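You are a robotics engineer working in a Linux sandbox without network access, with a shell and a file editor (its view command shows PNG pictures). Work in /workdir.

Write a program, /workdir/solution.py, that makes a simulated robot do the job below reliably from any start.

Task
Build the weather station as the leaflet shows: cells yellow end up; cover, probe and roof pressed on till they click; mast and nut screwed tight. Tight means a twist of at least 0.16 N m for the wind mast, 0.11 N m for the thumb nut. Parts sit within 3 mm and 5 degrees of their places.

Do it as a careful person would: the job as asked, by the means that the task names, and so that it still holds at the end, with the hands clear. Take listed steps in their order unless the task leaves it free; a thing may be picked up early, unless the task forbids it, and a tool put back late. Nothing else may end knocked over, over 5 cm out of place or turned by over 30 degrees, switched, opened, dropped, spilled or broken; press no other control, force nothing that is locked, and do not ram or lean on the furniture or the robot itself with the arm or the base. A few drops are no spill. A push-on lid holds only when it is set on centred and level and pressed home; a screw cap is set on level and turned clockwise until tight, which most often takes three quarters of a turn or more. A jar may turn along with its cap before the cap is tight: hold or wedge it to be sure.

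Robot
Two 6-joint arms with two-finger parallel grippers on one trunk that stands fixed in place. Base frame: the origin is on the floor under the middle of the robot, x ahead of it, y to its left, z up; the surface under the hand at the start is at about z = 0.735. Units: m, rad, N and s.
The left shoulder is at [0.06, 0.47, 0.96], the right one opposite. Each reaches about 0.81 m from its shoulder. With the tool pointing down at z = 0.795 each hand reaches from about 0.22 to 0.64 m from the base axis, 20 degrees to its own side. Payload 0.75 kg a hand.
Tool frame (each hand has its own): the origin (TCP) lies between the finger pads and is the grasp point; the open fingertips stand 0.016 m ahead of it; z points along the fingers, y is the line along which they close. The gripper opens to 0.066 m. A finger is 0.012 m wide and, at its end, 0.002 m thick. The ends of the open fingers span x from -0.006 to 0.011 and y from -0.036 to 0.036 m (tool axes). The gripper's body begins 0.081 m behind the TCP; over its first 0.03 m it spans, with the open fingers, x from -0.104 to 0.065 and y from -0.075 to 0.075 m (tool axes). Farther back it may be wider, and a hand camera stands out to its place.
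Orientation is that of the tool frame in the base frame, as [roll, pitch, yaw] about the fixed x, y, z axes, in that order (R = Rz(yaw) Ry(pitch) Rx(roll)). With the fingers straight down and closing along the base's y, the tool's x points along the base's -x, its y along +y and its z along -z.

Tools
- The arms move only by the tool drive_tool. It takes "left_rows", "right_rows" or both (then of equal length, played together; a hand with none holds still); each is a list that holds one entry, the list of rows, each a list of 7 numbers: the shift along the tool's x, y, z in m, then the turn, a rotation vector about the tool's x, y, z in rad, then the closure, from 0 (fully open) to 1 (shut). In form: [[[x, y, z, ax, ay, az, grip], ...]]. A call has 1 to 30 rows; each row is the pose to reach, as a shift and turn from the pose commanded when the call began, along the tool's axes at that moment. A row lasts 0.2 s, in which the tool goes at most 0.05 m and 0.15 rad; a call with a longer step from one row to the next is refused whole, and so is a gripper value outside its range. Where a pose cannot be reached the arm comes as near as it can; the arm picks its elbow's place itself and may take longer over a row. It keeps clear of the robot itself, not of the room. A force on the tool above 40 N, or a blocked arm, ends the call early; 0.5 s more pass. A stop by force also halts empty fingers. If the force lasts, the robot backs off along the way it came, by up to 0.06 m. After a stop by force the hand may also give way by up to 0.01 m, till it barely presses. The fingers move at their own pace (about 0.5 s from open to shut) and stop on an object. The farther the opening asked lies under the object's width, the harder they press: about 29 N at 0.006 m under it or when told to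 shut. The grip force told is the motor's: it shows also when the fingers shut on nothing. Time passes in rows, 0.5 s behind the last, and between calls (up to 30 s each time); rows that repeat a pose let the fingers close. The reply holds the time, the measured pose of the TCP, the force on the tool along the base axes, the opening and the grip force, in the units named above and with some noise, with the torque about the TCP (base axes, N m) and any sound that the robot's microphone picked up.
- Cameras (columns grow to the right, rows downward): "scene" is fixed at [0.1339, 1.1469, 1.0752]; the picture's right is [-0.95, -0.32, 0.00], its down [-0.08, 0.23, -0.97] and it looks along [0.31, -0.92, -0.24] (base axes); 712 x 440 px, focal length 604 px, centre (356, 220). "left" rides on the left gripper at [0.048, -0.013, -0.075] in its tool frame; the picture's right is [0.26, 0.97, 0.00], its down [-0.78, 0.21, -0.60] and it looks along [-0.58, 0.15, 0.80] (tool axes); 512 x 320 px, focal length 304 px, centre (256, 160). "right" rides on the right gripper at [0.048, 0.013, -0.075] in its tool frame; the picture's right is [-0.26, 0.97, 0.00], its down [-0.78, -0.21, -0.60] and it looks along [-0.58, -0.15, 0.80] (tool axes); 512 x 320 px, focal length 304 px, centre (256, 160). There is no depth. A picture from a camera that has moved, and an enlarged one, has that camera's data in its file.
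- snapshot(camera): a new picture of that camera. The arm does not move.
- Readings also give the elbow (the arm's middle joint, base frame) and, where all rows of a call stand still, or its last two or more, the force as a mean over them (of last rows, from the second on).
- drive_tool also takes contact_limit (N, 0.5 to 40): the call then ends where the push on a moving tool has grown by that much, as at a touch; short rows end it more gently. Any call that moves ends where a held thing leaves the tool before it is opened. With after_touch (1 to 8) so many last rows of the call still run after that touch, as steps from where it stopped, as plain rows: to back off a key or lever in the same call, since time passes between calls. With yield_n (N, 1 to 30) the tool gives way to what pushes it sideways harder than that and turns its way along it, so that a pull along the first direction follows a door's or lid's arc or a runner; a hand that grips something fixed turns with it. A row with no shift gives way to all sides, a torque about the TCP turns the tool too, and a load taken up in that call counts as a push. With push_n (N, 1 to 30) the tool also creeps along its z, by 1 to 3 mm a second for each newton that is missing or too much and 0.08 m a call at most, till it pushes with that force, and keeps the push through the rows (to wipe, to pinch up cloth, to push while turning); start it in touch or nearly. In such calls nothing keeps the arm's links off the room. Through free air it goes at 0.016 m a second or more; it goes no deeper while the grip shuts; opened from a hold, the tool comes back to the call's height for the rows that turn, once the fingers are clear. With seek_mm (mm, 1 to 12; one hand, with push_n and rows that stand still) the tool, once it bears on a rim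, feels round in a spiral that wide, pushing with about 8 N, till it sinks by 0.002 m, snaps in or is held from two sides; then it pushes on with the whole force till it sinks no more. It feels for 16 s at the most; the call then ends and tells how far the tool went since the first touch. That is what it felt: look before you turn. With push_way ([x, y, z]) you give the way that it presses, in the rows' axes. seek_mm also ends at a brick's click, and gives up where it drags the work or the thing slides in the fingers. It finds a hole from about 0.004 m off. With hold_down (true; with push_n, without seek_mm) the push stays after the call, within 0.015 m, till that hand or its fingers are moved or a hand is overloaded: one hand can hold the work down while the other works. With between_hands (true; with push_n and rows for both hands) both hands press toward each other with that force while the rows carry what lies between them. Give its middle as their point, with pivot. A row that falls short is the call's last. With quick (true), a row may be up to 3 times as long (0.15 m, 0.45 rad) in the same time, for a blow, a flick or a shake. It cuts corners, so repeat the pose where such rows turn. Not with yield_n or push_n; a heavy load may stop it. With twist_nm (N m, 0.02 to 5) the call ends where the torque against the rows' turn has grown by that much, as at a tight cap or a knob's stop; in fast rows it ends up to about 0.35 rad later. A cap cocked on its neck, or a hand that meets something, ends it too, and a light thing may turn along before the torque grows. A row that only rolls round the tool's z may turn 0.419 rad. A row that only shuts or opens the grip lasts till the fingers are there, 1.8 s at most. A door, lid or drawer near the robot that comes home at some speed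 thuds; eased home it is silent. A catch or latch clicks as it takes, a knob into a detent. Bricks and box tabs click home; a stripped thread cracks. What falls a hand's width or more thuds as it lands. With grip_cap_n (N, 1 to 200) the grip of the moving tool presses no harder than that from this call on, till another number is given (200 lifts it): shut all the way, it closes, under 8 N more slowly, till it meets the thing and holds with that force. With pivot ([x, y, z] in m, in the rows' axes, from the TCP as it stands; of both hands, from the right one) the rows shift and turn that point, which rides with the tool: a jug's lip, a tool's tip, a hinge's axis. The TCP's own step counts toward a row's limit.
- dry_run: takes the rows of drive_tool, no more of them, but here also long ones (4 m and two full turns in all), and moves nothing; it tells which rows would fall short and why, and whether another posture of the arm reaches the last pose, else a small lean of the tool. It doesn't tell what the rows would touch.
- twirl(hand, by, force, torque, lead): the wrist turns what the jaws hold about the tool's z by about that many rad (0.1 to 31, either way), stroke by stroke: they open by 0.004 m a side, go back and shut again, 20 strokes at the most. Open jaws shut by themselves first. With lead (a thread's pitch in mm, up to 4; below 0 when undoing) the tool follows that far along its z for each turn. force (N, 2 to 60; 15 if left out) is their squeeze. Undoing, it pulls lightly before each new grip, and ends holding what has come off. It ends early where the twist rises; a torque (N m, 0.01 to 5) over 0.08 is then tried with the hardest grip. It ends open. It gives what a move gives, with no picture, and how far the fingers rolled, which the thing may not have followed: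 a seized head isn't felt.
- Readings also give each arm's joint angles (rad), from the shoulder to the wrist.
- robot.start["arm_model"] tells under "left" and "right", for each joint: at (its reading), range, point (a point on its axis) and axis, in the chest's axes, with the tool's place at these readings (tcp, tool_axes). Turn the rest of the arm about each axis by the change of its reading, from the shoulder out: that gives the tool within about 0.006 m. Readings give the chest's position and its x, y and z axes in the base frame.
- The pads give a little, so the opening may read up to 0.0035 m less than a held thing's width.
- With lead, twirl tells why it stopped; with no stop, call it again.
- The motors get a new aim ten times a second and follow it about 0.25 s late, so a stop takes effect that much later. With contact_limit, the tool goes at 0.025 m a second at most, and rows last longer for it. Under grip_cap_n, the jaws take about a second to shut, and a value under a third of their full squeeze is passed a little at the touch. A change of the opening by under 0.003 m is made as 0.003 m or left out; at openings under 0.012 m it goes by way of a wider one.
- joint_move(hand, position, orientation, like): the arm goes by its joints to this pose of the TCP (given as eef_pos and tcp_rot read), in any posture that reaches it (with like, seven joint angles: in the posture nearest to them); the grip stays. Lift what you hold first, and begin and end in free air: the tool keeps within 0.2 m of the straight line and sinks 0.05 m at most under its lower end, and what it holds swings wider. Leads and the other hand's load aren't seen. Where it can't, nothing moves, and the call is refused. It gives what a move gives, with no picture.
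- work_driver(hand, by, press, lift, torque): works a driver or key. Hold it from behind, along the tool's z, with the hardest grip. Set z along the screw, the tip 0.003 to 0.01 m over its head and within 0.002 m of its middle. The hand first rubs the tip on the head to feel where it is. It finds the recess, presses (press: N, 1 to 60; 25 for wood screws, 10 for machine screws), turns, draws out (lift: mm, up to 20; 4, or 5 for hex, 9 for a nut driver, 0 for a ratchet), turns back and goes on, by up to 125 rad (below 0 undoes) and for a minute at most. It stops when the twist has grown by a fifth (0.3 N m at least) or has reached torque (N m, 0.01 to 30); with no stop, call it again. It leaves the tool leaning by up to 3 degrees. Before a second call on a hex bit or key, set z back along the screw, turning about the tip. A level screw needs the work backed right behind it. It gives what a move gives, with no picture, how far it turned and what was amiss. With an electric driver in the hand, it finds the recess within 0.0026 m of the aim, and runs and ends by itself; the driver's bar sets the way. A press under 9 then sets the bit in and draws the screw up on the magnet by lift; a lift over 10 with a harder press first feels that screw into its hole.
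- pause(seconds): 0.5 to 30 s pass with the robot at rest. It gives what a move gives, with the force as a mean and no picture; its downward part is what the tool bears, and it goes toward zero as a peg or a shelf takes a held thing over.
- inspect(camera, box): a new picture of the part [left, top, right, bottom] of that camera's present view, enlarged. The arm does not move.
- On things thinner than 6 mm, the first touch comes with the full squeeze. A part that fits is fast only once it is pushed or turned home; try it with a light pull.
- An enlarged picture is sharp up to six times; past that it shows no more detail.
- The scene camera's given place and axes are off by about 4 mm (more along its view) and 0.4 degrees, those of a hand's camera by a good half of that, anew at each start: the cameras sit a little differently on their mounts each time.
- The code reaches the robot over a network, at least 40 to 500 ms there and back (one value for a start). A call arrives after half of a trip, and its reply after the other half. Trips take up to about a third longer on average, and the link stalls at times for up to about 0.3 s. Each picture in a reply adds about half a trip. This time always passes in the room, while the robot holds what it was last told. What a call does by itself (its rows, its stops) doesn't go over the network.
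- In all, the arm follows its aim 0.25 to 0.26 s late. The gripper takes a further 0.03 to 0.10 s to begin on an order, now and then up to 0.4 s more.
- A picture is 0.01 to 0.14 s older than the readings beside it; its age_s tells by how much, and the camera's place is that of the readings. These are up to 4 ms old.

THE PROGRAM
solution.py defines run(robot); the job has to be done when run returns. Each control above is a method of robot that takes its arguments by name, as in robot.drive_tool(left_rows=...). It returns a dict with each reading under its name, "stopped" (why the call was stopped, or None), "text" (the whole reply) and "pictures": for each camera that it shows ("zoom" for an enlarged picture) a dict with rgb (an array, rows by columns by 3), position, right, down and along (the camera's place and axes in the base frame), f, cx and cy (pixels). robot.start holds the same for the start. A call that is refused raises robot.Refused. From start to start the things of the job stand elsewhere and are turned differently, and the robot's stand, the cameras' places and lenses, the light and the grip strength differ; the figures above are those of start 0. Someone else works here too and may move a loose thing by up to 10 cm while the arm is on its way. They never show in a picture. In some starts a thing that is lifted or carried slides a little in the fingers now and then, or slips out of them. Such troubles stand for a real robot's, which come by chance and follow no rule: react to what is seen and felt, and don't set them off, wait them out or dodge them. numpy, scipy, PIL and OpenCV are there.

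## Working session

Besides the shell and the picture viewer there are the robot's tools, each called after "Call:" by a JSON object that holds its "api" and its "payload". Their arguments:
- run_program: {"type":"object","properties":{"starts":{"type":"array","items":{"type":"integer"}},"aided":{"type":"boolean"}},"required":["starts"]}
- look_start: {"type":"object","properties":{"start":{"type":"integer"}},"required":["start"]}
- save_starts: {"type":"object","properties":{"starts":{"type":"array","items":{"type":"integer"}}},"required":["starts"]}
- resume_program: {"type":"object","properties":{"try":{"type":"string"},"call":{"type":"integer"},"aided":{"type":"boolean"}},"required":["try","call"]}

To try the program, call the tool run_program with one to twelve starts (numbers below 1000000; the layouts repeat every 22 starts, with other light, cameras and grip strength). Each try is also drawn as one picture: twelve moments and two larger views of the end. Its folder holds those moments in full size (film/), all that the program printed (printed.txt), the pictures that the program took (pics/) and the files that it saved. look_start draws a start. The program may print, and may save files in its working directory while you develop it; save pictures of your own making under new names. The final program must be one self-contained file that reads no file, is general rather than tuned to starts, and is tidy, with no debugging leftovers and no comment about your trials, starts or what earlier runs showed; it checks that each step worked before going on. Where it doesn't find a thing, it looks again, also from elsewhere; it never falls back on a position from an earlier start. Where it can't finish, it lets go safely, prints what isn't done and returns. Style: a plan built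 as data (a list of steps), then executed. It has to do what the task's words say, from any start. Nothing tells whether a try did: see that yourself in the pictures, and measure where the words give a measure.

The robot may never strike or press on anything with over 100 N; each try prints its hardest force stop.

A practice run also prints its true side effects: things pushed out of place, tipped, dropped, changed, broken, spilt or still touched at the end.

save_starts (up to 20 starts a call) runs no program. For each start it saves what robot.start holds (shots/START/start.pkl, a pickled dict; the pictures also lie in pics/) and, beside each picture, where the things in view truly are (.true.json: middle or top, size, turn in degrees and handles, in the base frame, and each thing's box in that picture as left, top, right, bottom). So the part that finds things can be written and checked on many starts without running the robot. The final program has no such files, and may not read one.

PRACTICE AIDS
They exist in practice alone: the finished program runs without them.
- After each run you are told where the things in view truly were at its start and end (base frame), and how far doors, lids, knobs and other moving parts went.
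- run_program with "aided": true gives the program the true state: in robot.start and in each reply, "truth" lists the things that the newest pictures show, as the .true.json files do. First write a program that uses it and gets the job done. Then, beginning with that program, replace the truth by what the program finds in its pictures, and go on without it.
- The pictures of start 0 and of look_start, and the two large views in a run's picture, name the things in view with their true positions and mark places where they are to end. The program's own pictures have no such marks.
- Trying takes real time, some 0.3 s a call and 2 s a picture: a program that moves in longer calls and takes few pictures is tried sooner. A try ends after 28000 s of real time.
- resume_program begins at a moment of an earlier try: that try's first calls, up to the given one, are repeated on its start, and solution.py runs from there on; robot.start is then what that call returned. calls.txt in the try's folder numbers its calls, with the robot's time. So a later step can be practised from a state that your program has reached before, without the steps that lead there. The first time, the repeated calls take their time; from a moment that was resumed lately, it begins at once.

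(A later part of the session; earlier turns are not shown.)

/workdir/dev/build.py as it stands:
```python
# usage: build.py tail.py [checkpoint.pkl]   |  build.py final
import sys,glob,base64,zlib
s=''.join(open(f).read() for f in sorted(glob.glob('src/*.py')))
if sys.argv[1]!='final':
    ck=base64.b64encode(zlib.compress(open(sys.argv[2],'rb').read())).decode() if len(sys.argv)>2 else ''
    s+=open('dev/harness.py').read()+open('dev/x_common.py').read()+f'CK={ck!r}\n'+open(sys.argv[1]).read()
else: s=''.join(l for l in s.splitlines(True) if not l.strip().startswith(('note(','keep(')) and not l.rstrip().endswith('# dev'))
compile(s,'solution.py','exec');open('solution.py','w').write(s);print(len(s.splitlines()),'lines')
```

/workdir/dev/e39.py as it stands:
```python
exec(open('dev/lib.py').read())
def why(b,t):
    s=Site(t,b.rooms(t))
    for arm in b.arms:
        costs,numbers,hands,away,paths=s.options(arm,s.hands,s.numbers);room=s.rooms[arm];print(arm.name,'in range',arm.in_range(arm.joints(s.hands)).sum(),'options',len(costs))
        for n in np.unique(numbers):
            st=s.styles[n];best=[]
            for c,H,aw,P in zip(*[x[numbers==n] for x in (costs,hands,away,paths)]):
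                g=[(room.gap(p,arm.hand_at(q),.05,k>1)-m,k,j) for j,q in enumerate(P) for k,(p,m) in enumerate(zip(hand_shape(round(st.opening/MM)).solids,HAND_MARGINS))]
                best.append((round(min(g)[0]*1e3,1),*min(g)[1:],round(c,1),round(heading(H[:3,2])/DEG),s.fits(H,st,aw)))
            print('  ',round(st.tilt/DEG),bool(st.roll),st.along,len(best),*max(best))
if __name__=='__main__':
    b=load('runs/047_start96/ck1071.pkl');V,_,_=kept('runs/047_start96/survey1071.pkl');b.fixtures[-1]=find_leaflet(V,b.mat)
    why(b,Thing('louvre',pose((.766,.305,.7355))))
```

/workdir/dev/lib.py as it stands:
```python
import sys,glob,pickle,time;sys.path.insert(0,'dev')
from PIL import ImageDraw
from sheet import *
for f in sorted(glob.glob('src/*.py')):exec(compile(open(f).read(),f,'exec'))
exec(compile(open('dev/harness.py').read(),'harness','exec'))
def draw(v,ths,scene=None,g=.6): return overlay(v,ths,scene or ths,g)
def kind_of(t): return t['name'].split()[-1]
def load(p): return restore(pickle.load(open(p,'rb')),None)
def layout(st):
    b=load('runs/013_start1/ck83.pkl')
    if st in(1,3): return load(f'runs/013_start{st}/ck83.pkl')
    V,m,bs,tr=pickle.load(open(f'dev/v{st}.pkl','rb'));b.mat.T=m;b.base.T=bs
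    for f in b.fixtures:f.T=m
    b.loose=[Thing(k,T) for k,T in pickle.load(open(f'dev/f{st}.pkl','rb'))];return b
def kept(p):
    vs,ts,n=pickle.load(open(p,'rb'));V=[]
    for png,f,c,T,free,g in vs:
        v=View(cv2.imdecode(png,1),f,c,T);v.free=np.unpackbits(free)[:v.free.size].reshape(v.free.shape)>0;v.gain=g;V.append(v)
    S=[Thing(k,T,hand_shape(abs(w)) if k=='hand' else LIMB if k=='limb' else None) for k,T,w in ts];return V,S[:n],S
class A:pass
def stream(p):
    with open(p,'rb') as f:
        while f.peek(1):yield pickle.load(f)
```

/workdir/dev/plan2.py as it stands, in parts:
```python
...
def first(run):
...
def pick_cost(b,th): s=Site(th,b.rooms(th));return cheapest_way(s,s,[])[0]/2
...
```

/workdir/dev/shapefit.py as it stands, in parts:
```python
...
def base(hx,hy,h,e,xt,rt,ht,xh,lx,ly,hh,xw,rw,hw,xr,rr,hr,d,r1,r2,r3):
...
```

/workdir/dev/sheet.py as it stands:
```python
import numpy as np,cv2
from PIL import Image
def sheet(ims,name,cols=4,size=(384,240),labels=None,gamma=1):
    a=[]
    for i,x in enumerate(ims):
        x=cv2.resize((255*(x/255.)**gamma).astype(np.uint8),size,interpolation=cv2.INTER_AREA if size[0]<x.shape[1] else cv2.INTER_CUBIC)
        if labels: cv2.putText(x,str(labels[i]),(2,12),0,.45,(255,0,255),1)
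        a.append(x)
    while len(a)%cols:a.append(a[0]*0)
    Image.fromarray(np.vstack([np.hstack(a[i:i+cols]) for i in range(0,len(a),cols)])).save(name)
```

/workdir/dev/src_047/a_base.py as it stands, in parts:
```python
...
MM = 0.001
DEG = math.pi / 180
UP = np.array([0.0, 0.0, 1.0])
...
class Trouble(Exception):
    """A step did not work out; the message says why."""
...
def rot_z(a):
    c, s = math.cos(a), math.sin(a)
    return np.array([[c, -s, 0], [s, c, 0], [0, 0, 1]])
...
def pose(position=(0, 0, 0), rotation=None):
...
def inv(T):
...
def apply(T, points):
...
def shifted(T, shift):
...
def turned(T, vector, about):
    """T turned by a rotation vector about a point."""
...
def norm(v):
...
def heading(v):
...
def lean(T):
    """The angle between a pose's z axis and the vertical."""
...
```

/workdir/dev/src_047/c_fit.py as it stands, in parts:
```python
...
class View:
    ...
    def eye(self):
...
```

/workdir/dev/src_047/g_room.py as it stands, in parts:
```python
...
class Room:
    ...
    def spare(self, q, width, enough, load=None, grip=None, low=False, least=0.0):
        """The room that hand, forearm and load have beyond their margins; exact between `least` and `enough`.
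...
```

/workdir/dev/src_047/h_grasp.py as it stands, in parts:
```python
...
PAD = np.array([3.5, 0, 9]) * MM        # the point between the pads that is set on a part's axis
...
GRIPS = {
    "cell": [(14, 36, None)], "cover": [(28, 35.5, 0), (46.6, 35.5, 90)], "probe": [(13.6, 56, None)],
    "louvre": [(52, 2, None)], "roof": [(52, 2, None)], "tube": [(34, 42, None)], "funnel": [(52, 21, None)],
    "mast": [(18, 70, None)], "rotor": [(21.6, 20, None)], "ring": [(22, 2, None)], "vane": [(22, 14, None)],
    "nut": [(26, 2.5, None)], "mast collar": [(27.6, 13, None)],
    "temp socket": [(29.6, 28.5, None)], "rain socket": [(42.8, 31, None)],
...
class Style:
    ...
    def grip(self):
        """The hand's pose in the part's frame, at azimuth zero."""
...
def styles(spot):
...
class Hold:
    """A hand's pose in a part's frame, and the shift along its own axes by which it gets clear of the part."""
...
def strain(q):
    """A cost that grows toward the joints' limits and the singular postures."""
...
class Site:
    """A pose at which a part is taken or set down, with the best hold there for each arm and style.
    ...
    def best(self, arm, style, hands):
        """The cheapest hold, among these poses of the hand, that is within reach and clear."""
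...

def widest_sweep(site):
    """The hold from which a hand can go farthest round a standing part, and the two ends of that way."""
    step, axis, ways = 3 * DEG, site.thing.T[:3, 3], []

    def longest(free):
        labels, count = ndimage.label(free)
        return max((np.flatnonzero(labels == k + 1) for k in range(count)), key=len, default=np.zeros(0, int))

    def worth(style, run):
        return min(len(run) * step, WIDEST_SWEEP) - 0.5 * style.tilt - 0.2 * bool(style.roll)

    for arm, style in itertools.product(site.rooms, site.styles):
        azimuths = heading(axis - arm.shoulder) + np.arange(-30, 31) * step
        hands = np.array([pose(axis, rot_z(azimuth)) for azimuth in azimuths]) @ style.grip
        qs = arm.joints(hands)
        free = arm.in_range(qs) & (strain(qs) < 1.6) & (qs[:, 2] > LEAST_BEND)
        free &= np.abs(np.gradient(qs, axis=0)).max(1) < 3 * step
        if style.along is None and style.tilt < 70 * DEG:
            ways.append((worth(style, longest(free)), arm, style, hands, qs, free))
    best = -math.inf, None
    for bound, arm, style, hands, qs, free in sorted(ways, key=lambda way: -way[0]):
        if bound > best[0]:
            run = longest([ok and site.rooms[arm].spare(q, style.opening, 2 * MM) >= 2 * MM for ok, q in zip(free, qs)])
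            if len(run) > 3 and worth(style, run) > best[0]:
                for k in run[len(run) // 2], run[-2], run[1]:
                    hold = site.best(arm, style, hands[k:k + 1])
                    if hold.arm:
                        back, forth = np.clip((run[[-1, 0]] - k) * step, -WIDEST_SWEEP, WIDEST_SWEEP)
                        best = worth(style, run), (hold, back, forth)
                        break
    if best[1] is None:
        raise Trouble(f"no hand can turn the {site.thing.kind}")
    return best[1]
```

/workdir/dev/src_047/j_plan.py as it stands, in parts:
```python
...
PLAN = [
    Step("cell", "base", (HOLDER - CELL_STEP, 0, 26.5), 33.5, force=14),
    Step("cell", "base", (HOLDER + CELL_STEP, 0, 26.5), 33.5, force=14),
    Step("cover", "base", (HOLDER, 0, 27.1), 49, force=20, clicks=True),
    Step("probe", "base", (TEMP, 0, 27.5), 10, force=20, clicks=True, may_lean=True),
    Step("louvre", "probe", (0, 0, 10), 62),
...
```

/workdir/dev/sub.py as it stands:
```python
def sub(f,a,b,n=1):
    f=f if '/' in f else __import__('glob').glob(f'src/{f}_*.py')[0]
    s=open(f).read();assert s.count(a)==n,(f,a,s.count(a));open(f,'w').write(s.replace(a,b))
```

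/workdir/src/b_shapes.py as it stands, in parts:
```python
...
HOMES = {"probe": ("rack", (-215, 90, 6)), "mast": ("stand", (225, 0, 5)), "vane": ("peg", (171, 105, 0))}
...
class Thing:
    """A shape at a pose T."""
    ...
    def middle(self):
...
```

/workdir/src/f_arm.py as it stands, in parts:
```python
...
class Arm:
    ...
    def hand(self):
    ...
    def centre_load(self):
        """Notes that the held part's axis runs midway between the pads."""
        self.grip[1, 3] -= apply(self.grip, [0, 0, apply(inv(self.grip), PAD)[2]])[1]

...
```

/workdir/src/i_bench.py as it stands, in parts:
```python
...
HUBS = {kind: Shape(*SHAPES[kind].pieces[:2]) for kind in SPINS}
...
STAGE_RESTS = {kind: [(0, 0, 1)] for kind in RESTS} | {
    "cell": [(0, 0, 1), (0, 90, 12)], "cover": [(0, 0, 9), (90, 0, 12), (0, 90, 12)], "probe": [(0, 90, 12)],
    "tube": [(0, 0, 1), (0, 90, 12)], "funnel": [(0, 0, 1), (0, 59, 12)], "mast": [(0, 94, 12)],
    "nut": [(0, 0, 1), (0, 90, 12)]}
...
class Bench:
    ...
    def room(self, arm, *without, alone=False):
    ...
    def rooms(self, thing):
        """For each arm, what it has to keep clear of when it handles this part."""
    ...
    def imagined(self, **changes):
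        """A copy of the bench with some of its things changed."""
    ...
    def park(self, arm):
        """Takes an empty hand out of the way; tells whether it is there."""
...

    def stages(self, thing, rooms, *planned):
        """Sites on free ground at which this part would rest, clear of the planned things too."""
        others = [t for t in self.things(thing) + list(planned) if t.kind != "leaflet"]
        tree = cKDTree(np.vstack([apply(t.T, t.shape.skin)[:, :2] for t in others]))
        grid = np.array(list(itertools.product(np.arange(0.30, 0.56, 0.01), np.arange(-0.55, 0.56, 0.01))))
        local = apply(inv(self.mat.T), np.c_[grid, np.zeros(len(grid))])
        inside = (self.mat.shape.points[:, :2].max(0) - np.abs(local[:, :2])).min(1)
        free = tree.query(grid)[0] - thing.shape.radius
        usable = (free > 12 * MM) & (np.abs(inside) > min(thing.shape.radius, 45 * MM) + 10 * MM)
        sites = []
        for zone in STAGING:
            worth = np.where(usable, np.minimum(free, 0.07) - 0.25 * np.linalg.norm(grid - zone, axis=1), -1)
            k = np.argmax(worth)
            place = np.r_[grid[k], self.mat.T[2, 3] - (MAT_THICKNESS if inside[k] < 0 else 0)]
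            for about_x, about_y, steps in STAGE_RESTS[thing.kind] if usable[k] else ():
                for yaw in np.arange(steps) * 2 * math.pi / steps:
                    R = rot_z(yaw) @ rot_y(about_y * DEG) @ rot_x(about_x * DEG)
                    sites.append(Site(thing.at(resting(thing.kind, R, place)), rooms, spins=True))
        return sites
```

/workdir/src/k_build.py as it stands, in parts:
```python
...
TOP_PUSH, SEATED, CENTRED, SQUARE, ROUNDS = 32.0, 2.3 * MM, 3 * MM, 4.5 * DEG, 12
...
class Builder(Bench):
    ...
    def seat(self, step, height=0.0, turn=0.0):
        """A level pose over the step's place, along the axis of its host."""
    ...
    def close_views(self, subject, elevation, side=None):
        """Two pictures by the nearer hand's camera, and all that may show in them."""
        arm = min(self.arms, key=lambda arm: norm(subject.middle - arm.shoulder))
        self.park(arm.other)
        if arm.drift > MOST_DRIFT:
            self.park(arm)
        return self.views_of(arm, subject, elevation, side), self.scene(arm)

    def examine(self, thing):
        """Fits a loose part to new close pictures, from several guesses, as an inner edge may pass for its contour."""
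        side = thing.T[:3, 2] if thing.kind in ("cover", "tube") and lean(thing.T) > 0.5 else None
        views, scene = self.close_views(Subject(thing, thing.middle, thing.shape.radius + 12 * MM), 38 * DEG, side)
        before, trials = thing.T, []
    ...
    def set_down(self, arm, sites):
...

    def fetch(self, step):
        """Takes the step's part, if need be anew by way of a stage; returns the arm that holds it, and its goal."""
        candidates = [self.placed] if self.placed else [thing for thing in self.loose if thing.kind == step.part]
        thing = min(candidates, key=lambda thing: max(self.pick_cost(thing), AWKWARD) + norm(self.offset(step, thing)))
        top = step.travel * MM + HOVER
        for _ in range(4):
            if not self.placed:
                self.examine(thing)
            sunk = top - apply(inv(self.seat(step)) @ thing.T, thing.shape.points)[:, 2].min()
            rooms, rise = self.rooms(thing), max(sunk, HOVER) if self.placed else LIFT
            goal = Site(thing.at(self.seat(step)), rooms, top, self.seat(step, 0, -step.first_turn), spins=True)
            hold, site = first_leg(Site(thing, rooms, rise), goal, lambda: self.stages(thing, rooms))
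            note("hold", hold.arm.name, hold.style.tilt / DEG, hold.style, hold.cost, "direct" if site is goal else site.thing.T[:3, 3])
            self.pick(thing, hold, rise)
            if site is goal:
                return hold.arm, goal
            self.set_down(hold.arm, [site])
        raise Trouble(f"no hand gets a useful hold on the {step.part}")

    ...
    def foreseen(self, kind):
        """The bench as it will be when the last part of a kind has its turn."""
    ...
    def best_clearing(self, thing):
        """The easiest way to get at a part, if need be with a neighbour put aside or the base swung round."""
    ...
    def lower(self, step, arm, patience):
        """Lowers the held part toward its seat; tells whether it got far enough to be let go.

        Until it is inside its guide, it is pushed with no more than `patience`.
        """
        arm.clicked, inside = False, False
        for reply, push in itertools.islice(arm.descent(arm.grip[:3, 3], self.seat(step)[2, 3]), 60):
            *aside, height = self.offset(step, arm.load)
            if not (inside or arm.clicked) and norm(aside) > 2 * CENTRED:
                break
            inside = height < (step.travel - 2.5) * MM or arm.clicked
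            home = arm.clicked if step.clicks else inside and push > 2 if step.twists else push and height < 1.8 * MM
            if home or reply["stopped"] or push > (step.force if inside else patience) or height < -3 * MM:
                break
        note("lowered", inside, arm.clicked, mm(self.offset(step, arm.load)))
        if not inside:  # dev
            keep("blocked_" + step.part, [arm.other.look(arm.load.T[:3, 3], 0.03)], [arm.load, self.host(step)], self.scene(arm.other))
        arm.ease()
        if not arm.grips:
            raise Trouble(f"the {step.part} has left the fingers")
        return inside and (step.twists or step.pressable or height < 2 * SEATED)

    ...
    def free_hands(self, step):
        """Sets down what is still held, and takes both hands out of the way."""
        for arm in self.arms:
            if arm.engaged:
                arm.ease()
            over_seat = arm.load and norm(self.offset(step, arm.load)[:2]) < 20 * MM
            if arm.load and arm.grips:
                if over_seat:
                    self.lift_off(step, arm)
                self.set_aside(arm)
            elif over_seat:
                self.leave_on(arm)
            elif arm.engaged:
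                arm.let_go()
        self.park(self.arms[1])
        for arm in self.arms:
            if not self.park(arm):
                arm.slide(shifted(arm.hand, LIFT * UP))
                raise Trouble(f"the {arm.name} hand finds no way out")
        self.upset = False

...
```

```bash
cd /workdir && export OMP_NUM_THREADS=1 OPENBLAS_NUM_THREADS=1; python3 - <<'E'
exec(open('dev/sub.py').read())
sub('f','''        """Notes that the held part's axis runs midway between the pads."""
        self.grip[1, 3] -= apply(self.grip, [0, 0, apply(inv(self.grip), PAD)[2]])[1]''',
'''        """Notes that the held part sits midway between the pads."""
        self.grip[1, 3] -= apply(self.grip, apply(self.engaged.style.grip, PAD) * UP)[1]''')
sub('k','''        self.park(arm.other)
        arm.centre_load()
        turns = [pose(rotation=rot_z(turn * DEG)) for turn in range(0, 360, 180 if arm.load.kind == "cover" else 5)]
        holds = [(site.best(arm, arm.engaged.style, site.thing.T @ turns @ inv(arm.grip)), site) for site in sites]
        hold, site = min(holds, key=lambda pair: pair[0].cost, default=(Hold(math.inf), None))
        if hold.arm is None:
            raise Trouble(f"the {arm.load.kind} cannot be set down as it is held")
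        hand, arm.engaged = site.thing.T @ hold.grip, hold
''','''        hold, site = best_site(arm, sites)
        if hold.arm is None:
            raise Trouble(f"the {arm.load.kind} cannot be set down as it is held")
        hand, arm.engaged = site.thing.T @ hold.grip, hold
        self.park(arm.other)
''')
sub('h','''def widest_sweep(site):''','''def best_site(arm, sites):
    """The hold and the site at which an arm can best set down what it holds."""
    arm.centre_load()
    turns = [pose(rotation=rot_z(turn * DEG)) for turn in range(0, 360, 180 if arm.load.kind == "cover" else 5)]
    holds = [(site.best(arm, arm.engaged.style, site.thing.T @ turns @ inv(arm.grip)), site) for site in sites]
    return min(holds, key=lambda pair: pair[0].cost, default=(Hold(math.inf), None))


def widest_sweep(site):''')
sub('k','''    def fetch(self, step):''','''    def unload(self, arm):
        """Sets the held part down on free ground, as little aslant as its seat in the fingers allows."""
        for rests in [None] + [[(0, tip, 12)] for tip in (15, 30, 50, 70, 90)]:
            sites = self.stages(arm.load, {arm: self.room(arm, alone=True)}, rests=rests)
            if best_site(arm, sites)[0].arm:
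                break
        self.set_down(arm, sites)

    def fetch(self, step):''')
sub('k','self.set_aside(arm)','self.unload(arm)')
sub('i','def stages(self, thing, rooms, *planned):','def stages(self, thing, rooms, *planned, rests=None):')
sub('i','in STAGE_RESTS[thing.kind] if usable[k] else ():','in (rests or STAGE_RESTS[thing.kind]) if usable[k] else ():')
sub('k','step.pressable or height < 2 * SEATED)','step.pressable or height < 3 * SEATED)')
sub('h','''def widest_sweep(site):
    """The hold from which a hand can go farthest round a standing part, and the two ends of that way."""''',
'''def widest_sweep(site, roomy=True):
    """The hold from which a hand can go farthest round a standing part, and the two ends of that way.

    If there is no way with room to spare, it takes a narrow one.
    """
    gap, most_strain = (2 * MM, 1.6) if roomy else (0.1 * MM, 3.0)''')
sub('h','(strain(qs) < 1.6)','(strain(qs) < most_strain)')
sub('h','spare(q, style.opening, 2 * MM) >= 2 * MM for ok','spare(q, style.opening, gap) >= gap for ok')
sub('h','''    if best[1] is None:
        raise Trouble(f"no hand can turn the {site.thing.kind}")
    return best[1]''','''    if best[1] is None and not roomy:
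        raise Trouble(f"no hand can turn the {site.thing.kind}")
    return best[1] or widest_sweep(site, roomy=False)''')
E
cat > dev/e43.py <<'E'
exec(open('dev/lib.py').read())
note=lambda *a:None
# 1: unload for parts tipped in the fingers
b=load('runs/047_start89/ck1025.pkl');arm=b.arms[0]
for kind in ['ring','nut','louvre','cell','probe','mast','funnel','rotor','vane','cover','tube','roof']:
    out=[]
    for tilt,tip in((28,32),(48,-30),(54,25),(35,60)):
        st=[s for s in styles(kind) if abs(s.tilt-tilt*DEG)<.01 and not s.roll and s.along is None][0]
        t=Thing(kind,np.eye(4));b.loose=[x for x in b.loose if x.kind!='ring'][:2]+[t];arm.load=t;arm.grip=turned(inv(st.grip),np.array([0,-tip*DEG,0]),PAD);arm.grip[1,3]+=.0025;arm.engaged=Hold(0,arm,st);t.T=arm.hand@arm.grip
        def sd(a,sites):
            h,s=best_site(a,sites);out.append(f'{lean(s.thing.T)/DEG:3.0f} c{h.cost:.1f}' if h.arm else 'NONE')
        b.set_down=sd;t0=time.time();b.unload(arm);out[-1]+=f' {time.time()-t0:.0f}s'
    print(kind,out,flush=True)
E
cat > dev/e44.py <<'E'
exec(open('dev/lib.py').read())
note=lambda *a:None
# sweeps for other places of the station
b=load('runs/047_start103/ck1130.pkl');b.loose=[];mast=b.built[-1]
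for x in(.485,.54,.585,.60,.645):
    row=[]
    for y in(-.10,-.05,0,.05,.10,.15,.20):
        d=np.array([x,y,b.base.T[2,3]])-b.base.T[:3,3]
        for t in [b.base,b.mat]+b.fixtures+b.built:t.T=shifted(t.T,d)
        s=''
        for spot in['mast','mast collar','nut']:
            c=b.imagined(built=list(b.built));thing=mast
            if spot=='nut':
                for st in PLAN[12:]:c.built.append(Thing(st.part,c.seat(st),HUBS.get(st.part)))
                thing=c.built[-1]
            try:h,back,forth=widest_sweep(Site(thing,c.rooms(thing),spot=spot));s+=f'{h.arm.name[0]}{(back-forth)/DEG:.0f} '
            except Trouble:s+='X '
        row.append(s)
    print(x,' | '.join(row),flush=True)
E
timeout 550 python3 dev/e43.py > /tmp/a.txt 2>&1 & timeout 550 python3 dev/e44.py > /tmp/b.txt 2>&1; wait; cat /tmp/a.txt /tmp/b.txt
```

```text
ring ['  0 c0.0 0s', ' 30 c0.7 3s', '  0 c0.3 0s', '  0 c0.2 1s']
nut ['  0 c0.1 0s', ' 90 c0.1 2s', '  0 c0.3 1s', '  0 c0.2 2s']
louvre ['  0 c0.1 0s', ' 30 c0.7 3s', '  0 c0.3 1s', '  0 c0.2 1s']
cell ['  0 c0.0 0s', ' 90 c0.1 1s', '  0 c0.3 1s', '  0 c0.2 1s']
probe [' 15 c0.1 1s', ' 90 c0.1 1s', ' 15 c0.1 2s', ' 15 c0.1 2s']
mast ['NONE 72s', ' 94 c0.1 1s', ' 15 c0.1 2s', 'NONE 72s']
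funnel ['  0 c0.1 2s', ' 59 c0.2 1s', '  0 c0.3 2s', '  0 c0.2 2s']
rotor ['  0 c0.1 0s', ' 15 c1.2 3s', '  0 c0.3 0s', '  0 c0.2 0s']
vane ['  0 c0.1 0s', ' 15 c1.4 3s', '  0 c0.3 0s', '  0 c0.2 0s']
cover ['  0 c0.1 1s', ' 90 c0.1 1s', '  0 c0.3 1s', '  0 c0.2 1s']
tube ['  0 c0.1 0s', ' 90 c0.1 2s', '  0 c0.3 1s', '  0 c0.2 1s']
roof ['  0 c0.1 0s', ' 30 c0.7 3s', '  0 c0.3 1s', '  0 c0.2 1s']
0.485 r180 r21 r180  | r180 r27 r150  | r126 r27 r126  | l120 l27 l120  | l162 l27 l126  | l180 l27 l180  | l180 l27 l180 
0.54 r168 r21 r126  | r132 r27 r120  | r111 r27 r102  | l96 l18 l96  | l126 l27 l120  | l147 l27 l126  | l180 l27 l138 
0.585 r120 r21 r120  | r108 r27 r102  | r78 r24 r78  | l72 l9 l72  | l96 l24 l96  | l120 l27 l114  | l132 l27 l126 
0.6 r120 r21 r114  | r96 r27 r96  | r60 r18 r72  | l60 l9 l60  | l84 l21 l84  | l114 l27 l102  | l126 l27 l120 
0.645 r84 r21 r84  | r54 r24 r66  | r15 r12 r42  | l30 X l21  | l51 l9 l54  | l84 l24 l78  | l102 l27 l99 
```

```bash
cd /workdir && export OMP_NUM_THREADS=1 OPENBLAS_NUM_THREADS=1; cat dev/plan2.py | head -8; python3 dev/build.py final; python3 dev/lint.py; awk 'length>120' solution.py
A="047_start88 047_start89 047_start90 047_start91 046_start70 046_start71 047_start94 047_start95 047_start96 046_start97"; B="047_start98 046_start77 046_start100 047_start101 047_start102 047_start103 047_start104 046_start105 046_start106 046_start85"
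timeout 560 python3 dev/sim.py 0 0 $A > /tmp/a.txt 2>&1 & timeout 560 python3 dev/sim.py 0 0 $B > /tmp/b.txt 2>&1; wait; cat /tmp/a.txt /tmp/b.txt | cut -c1-260
```

```text
exec(open('dev/lib.py').read())
import copy,re
def first(run):
    return load(min(glob.glob(f'runs/{run}/ck*.pkl'),key=lambda f:int(re.findall(r'ck(\d+)',f)[0])))
def pick_cost(b,th): s=Site(th,b.rooms(th));return cheapest_way(s,s,[])[0]/2
if sys.argv[0].endswith('plan2.py'):
  for run in sys.argv[2:]:
    b=first(run);out=[];t0=time.time();now={id(t):pick_cost(b,t) for t in b.loose}
2536 lines
unused ['_', 'run']
unused methods []
unknown attrs []
047_start88 [0.54 0.15] FAIL no hand can bring the vane to its place 44s worst 1.9 ring | 
047_start89 [0.54 0.1 ] ok 31s worst 1.2 nut | >cover[0.34 0.31]L90 | >ring[0.36 0.  ]L0
047_start90 [0.53 0.11] ok 28s worst 1.7 roof | >cover[0.5  0.48]L90
047_start91 [0.54 0.05] ok 30s worst 1.2 vane | >cover[0.47 0.34]L90
046_start70 [0.54 0.05] ok 31s worst 1.7 vane | shut in vane inf 3.4 [] temp socket | swing | shut in vane inf 1.7 [] None | aside vane | >vane[0.3  0.15]L0 | swing
046_start71 [ 0.54 -0.05] ok 20s worst 1.7 vane | shut in vane inf 1.7 [] None | aside vane | >vane[ 0.3  -0.01]L0 | >cover[0.42 0.43]L90
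047_start94 [0.54 0.05] ok 23s worst 1.6 cover | >cover[0.5  0.41]L90
047_start95 [0.53 0.06] ok 32s worst 1.2 vane | 
047_start96 [0.54 0.05] ok 37s worst 2.7 vane | shut in vane inf 4.4 [] temp socket | swing | shut in vane inf 2.7 [] None | aside vane | >vane[0.3  0.04]L0 | swing | >cover[0.34 0.2 ]L90
046_start97 [0.54 0.1 ] ok 51s worst 2.2 louvre | shut in louvre inf 3.9 [] temp socket | swing | shut in louvre inf 2.1 [] None | aside louvre | >louvre[0.3 0.2]L0 | swing | >cover[ 0.33 -0.01]L90
047_start98 [0.54 0.05] ok 48s worst 1.7 louvre | shut in louvre inf 1.7 [] None | aside louvre | >louvre[0.49 0.4 ]L0 | >cover[0.3  0.12]L90
046_start77 [0.59 0.05] ok 17s worst 2.3 cover | >cover[0.41 0.53]L90
046_start100 [0.55 0.05] ok 36s worst 1.2 vane | shut in cover inf 7.4 ['probe'] None | aside probe | >probe[0.35 0.52]L90 | >cover[0.34 0.25]L90
047_start101 [0.54 0.1 ] ok 30s worst 2.5 vane | 
047_start102 [ 0.54 -0.05] ok 16s worst 2.4 cover | >cover[0.42 0.43]L90
047_start103 [0.59 0.05] ok 14s worst 1.6 louvre | 
047_start104 [0.59 0.  ] ok 25s worst 2.1 cover | >cover[0.38 0.2 ]L90
046_start105 [0.55 0.05] ok 36s worst 1.4 vane | 
046_start106 [0.54 0.05] ok 34s worst 3.2 cell | >cover[0.3  0.11]L90
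046_start85 [0.53 0.05] ok 46s worst 1.4 nut | 
```

```bash
cd /workdir && export OMP_NUM_THREADS=1 OPENBLAS_NUM_THREADS=1; cat > dev/e45.py <<'E'
exec(open('dev/plan2.py').read())
exec(open('dev/e39.py').read().split('if __name__')[0].split('\n',1)[1])
b=first('047_start88');t=[x for x in b.loose if x.kind=='vane'][0];print(mm(t.T[:3,3]),heading(t.T[:3,0])/DEG,[(x.kind,mm(x.middle[:2]).round().tolist()) for x in b.loose if norm(x.middle-t.middle)<.3])
f=b.foreseen('vane');print('now',b.pick_cost(t),'later',f.pick_cost(t),b.best_clearing(t)[:3])
why(f,t)
print('clearing later',f.imagined(loose=f.loose).best_clearing(t)[:3])
E
python3 dev/e45.py; grep -hE "^hold" runs/04[4-7]_start{0,22,66,88}/log.txt 2>/dev/null | grep "span=22, low=14" | sed 's/Style.*)//'
```

```text
[644.5 -18.6 745.1] 90.31374688282082 [('vane', [644.0, -24.0]), ('mast', [538.0, -74.0]), ('tube', [446.0, 36.0]), ('ring', [539.0, -285.0]), ('nut', [395.0, -59.0]), ('cell', [609.0, 105.0]), ('rotor', [696.0, -267.0])]
now inf later inf (np.float64(inf), [], None)
left in range 0 options 0
right in range 9 options 14
   48 True None 2 -7.7 6 0 4.4 44 True
   51 False None 3 -1.1 7 0 4.6 44 True
   51 True None 2 -15.2 6 0 5.2 44 True
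   54 False None 1 -4.8 7 0 5.4 29 True
   57 False None 3 -5.1 7 0 4.6 51 False
   57 True None 3 -29.5 6 0 5.0 51 False
clearing later (np.float64(inf), [], None)
hold right 51.00  5.02 [0.31 0.08 0.74]
hold left 28.00  0.26 direct
hold right 51.00  5.82 [0.31 0.08 0.74]
hold left 28.00  0.26 direct
```

```bash
cd /workdir && export OMP_NUM_THREADS=1 OPENBLAS_NUM_THREADS=1; cat > dev/e46.py <<'E'
exec(open('dev/plan2.py').read())
note=lambda *a:None
if sys.argv[1]=='1': GRIPS['vane'].append((22,18,None))
b=first('047_start88');b.loose=[t for t in b.loose if t.kind in HOMES];t=[x for x in b.loose if x.kind=='vane'][0]
for x in(.535,.547,.585,.597):
    row=[]
    for y in(-.05,0,.05,.10,.15,.20):
        d=np.array([x,y,b.base.T[2,3]])-b.base.T[:3,3]
        for u in [b.base,b.mat]+b.fixtures+b.loose:u.T=shifted(u.T,d)
        c=b.best_clearing(t);row.append(f"{b.foreseen('vane').pick_cost(t):.1f}/{c.cost:.1f}{'s' if c.socket else ''}{'b'*len(c.blockers)}")
    print(x,' | '.join(row),flush=True)
E
timeout 560 python3 dev/e46.py 0 > /tmp/a.txt 2>&1 & timeout 560 python3 dev/e46.py 1 > /tmp/b.txt 2>&1; wait; cat /tmp/a.txt /tmp/b.txt
```

```text
0.535 0.5/0.7 | 0.7/1.2 | 1.0/2.3 | 1.7/8.3b | 4.8/11.5b | inf/4.3s
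0.547 0.6/0.9 | 0.8/1.6 | 1.3/4.3 | 2.2/8.7b | inf/inf | inf/5.2s
0.585 1.1/2.5 | 1.6/8.1b | 2.6/9.1b | inf/inf | inf/inf | inf/inf
0.597 1.4/4.9 | 2.0/8.4b | 4.7/11.4b | inf/inf | inf/inf | inf/inf
0.535 0.5/0.7 | 0.6/1.1 | 1.0/2.2 | 1.6/8.2b | 3.8/10.4b | inf/4.2s
0.547 0.6/0.9 | 0.8/1.5 | 1.2/3.4 | 2.0/8.6b | inf/inf | inf/5.0s
0.585 1.1/1.9 | 1.5/8.0b | 2.4/8.9b | inf/inf | inf/inf | inf/inf
0.597 1.4/3.7 | 1.9/8.4b | 4.4/9.6b | inf/inf | inf/inf | inf/inf
```

```bash
cd /workdir && ls && wc -l src/*.py && cat dev/e45.py dev/e46.py
```

```text
dev
pics
runs
shots
solution.py
src
start0
t1.py
t2.py
   178 src/a_base.py
   175 src/b_shapes.py
   268 src/c_fit.py
   133 src/d_calib.py
   331 src/e_search.py
   279 src/f_arm.py
   103 src/g_room.py
   263 src/h_grasp.py
   228 src/i_bench.py
    48 src/j_plan.py
   576 src/k_build.py
  2582 total
exec(open('dev/plan2.py').read())
exec(open('dev/e39.py').read().split('if __name__')[0].split('\n',1)[1])
b=first('047_start88');t=[x for x in b.loose if x.kind=='vane'][0];print(mm(t.T[:3,3]),heading(t.T[:3,0])/DEG,[(x.kind,mm(x.middle[:2]).round().tolist()) for x in b.loose if norm(x.middle-t.middle)<.3])
f=b.foreseen('vane');print('now',b.pick_cost(t),'later',f.pick_cost(t),b.best_clearing(t)[:3])
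why(f,t)
print('clearing later',f.imagined(loose=f.loose).best_clearing(t)[:3])
exec(open('dev/plan2.py').read())
note=lambda *a:None
if sys.argv[1]=='1': GRIPS['vane'].append((22,18,None))
b=first('047_start88');b.loose=[t for t in b.loose if t.kind in HOMES];t=[x for x in b.loose if x.kind=='vane'][0]
for x in(.535,.547,.585,.597):
    row=[]
    for y in(-.05,0,.05,.10,.15,.20):
        d=np.array([x,y,b.base.T[2,3]])-b.base.T[:3,3]
        for u in [b.base,b.mat]+b.fixtures+b.loose:u.T=shifted(u.T,d)
        c=b.best_clearing(t);row.append(f"{b.foreseen('vane').pick_cost(t):.1f}/{c.cost:.1f}{'s' if c.socket else ''}{'b'*len(c.blockers)}")
    print(x,' | '.join(row),flush=True)
```

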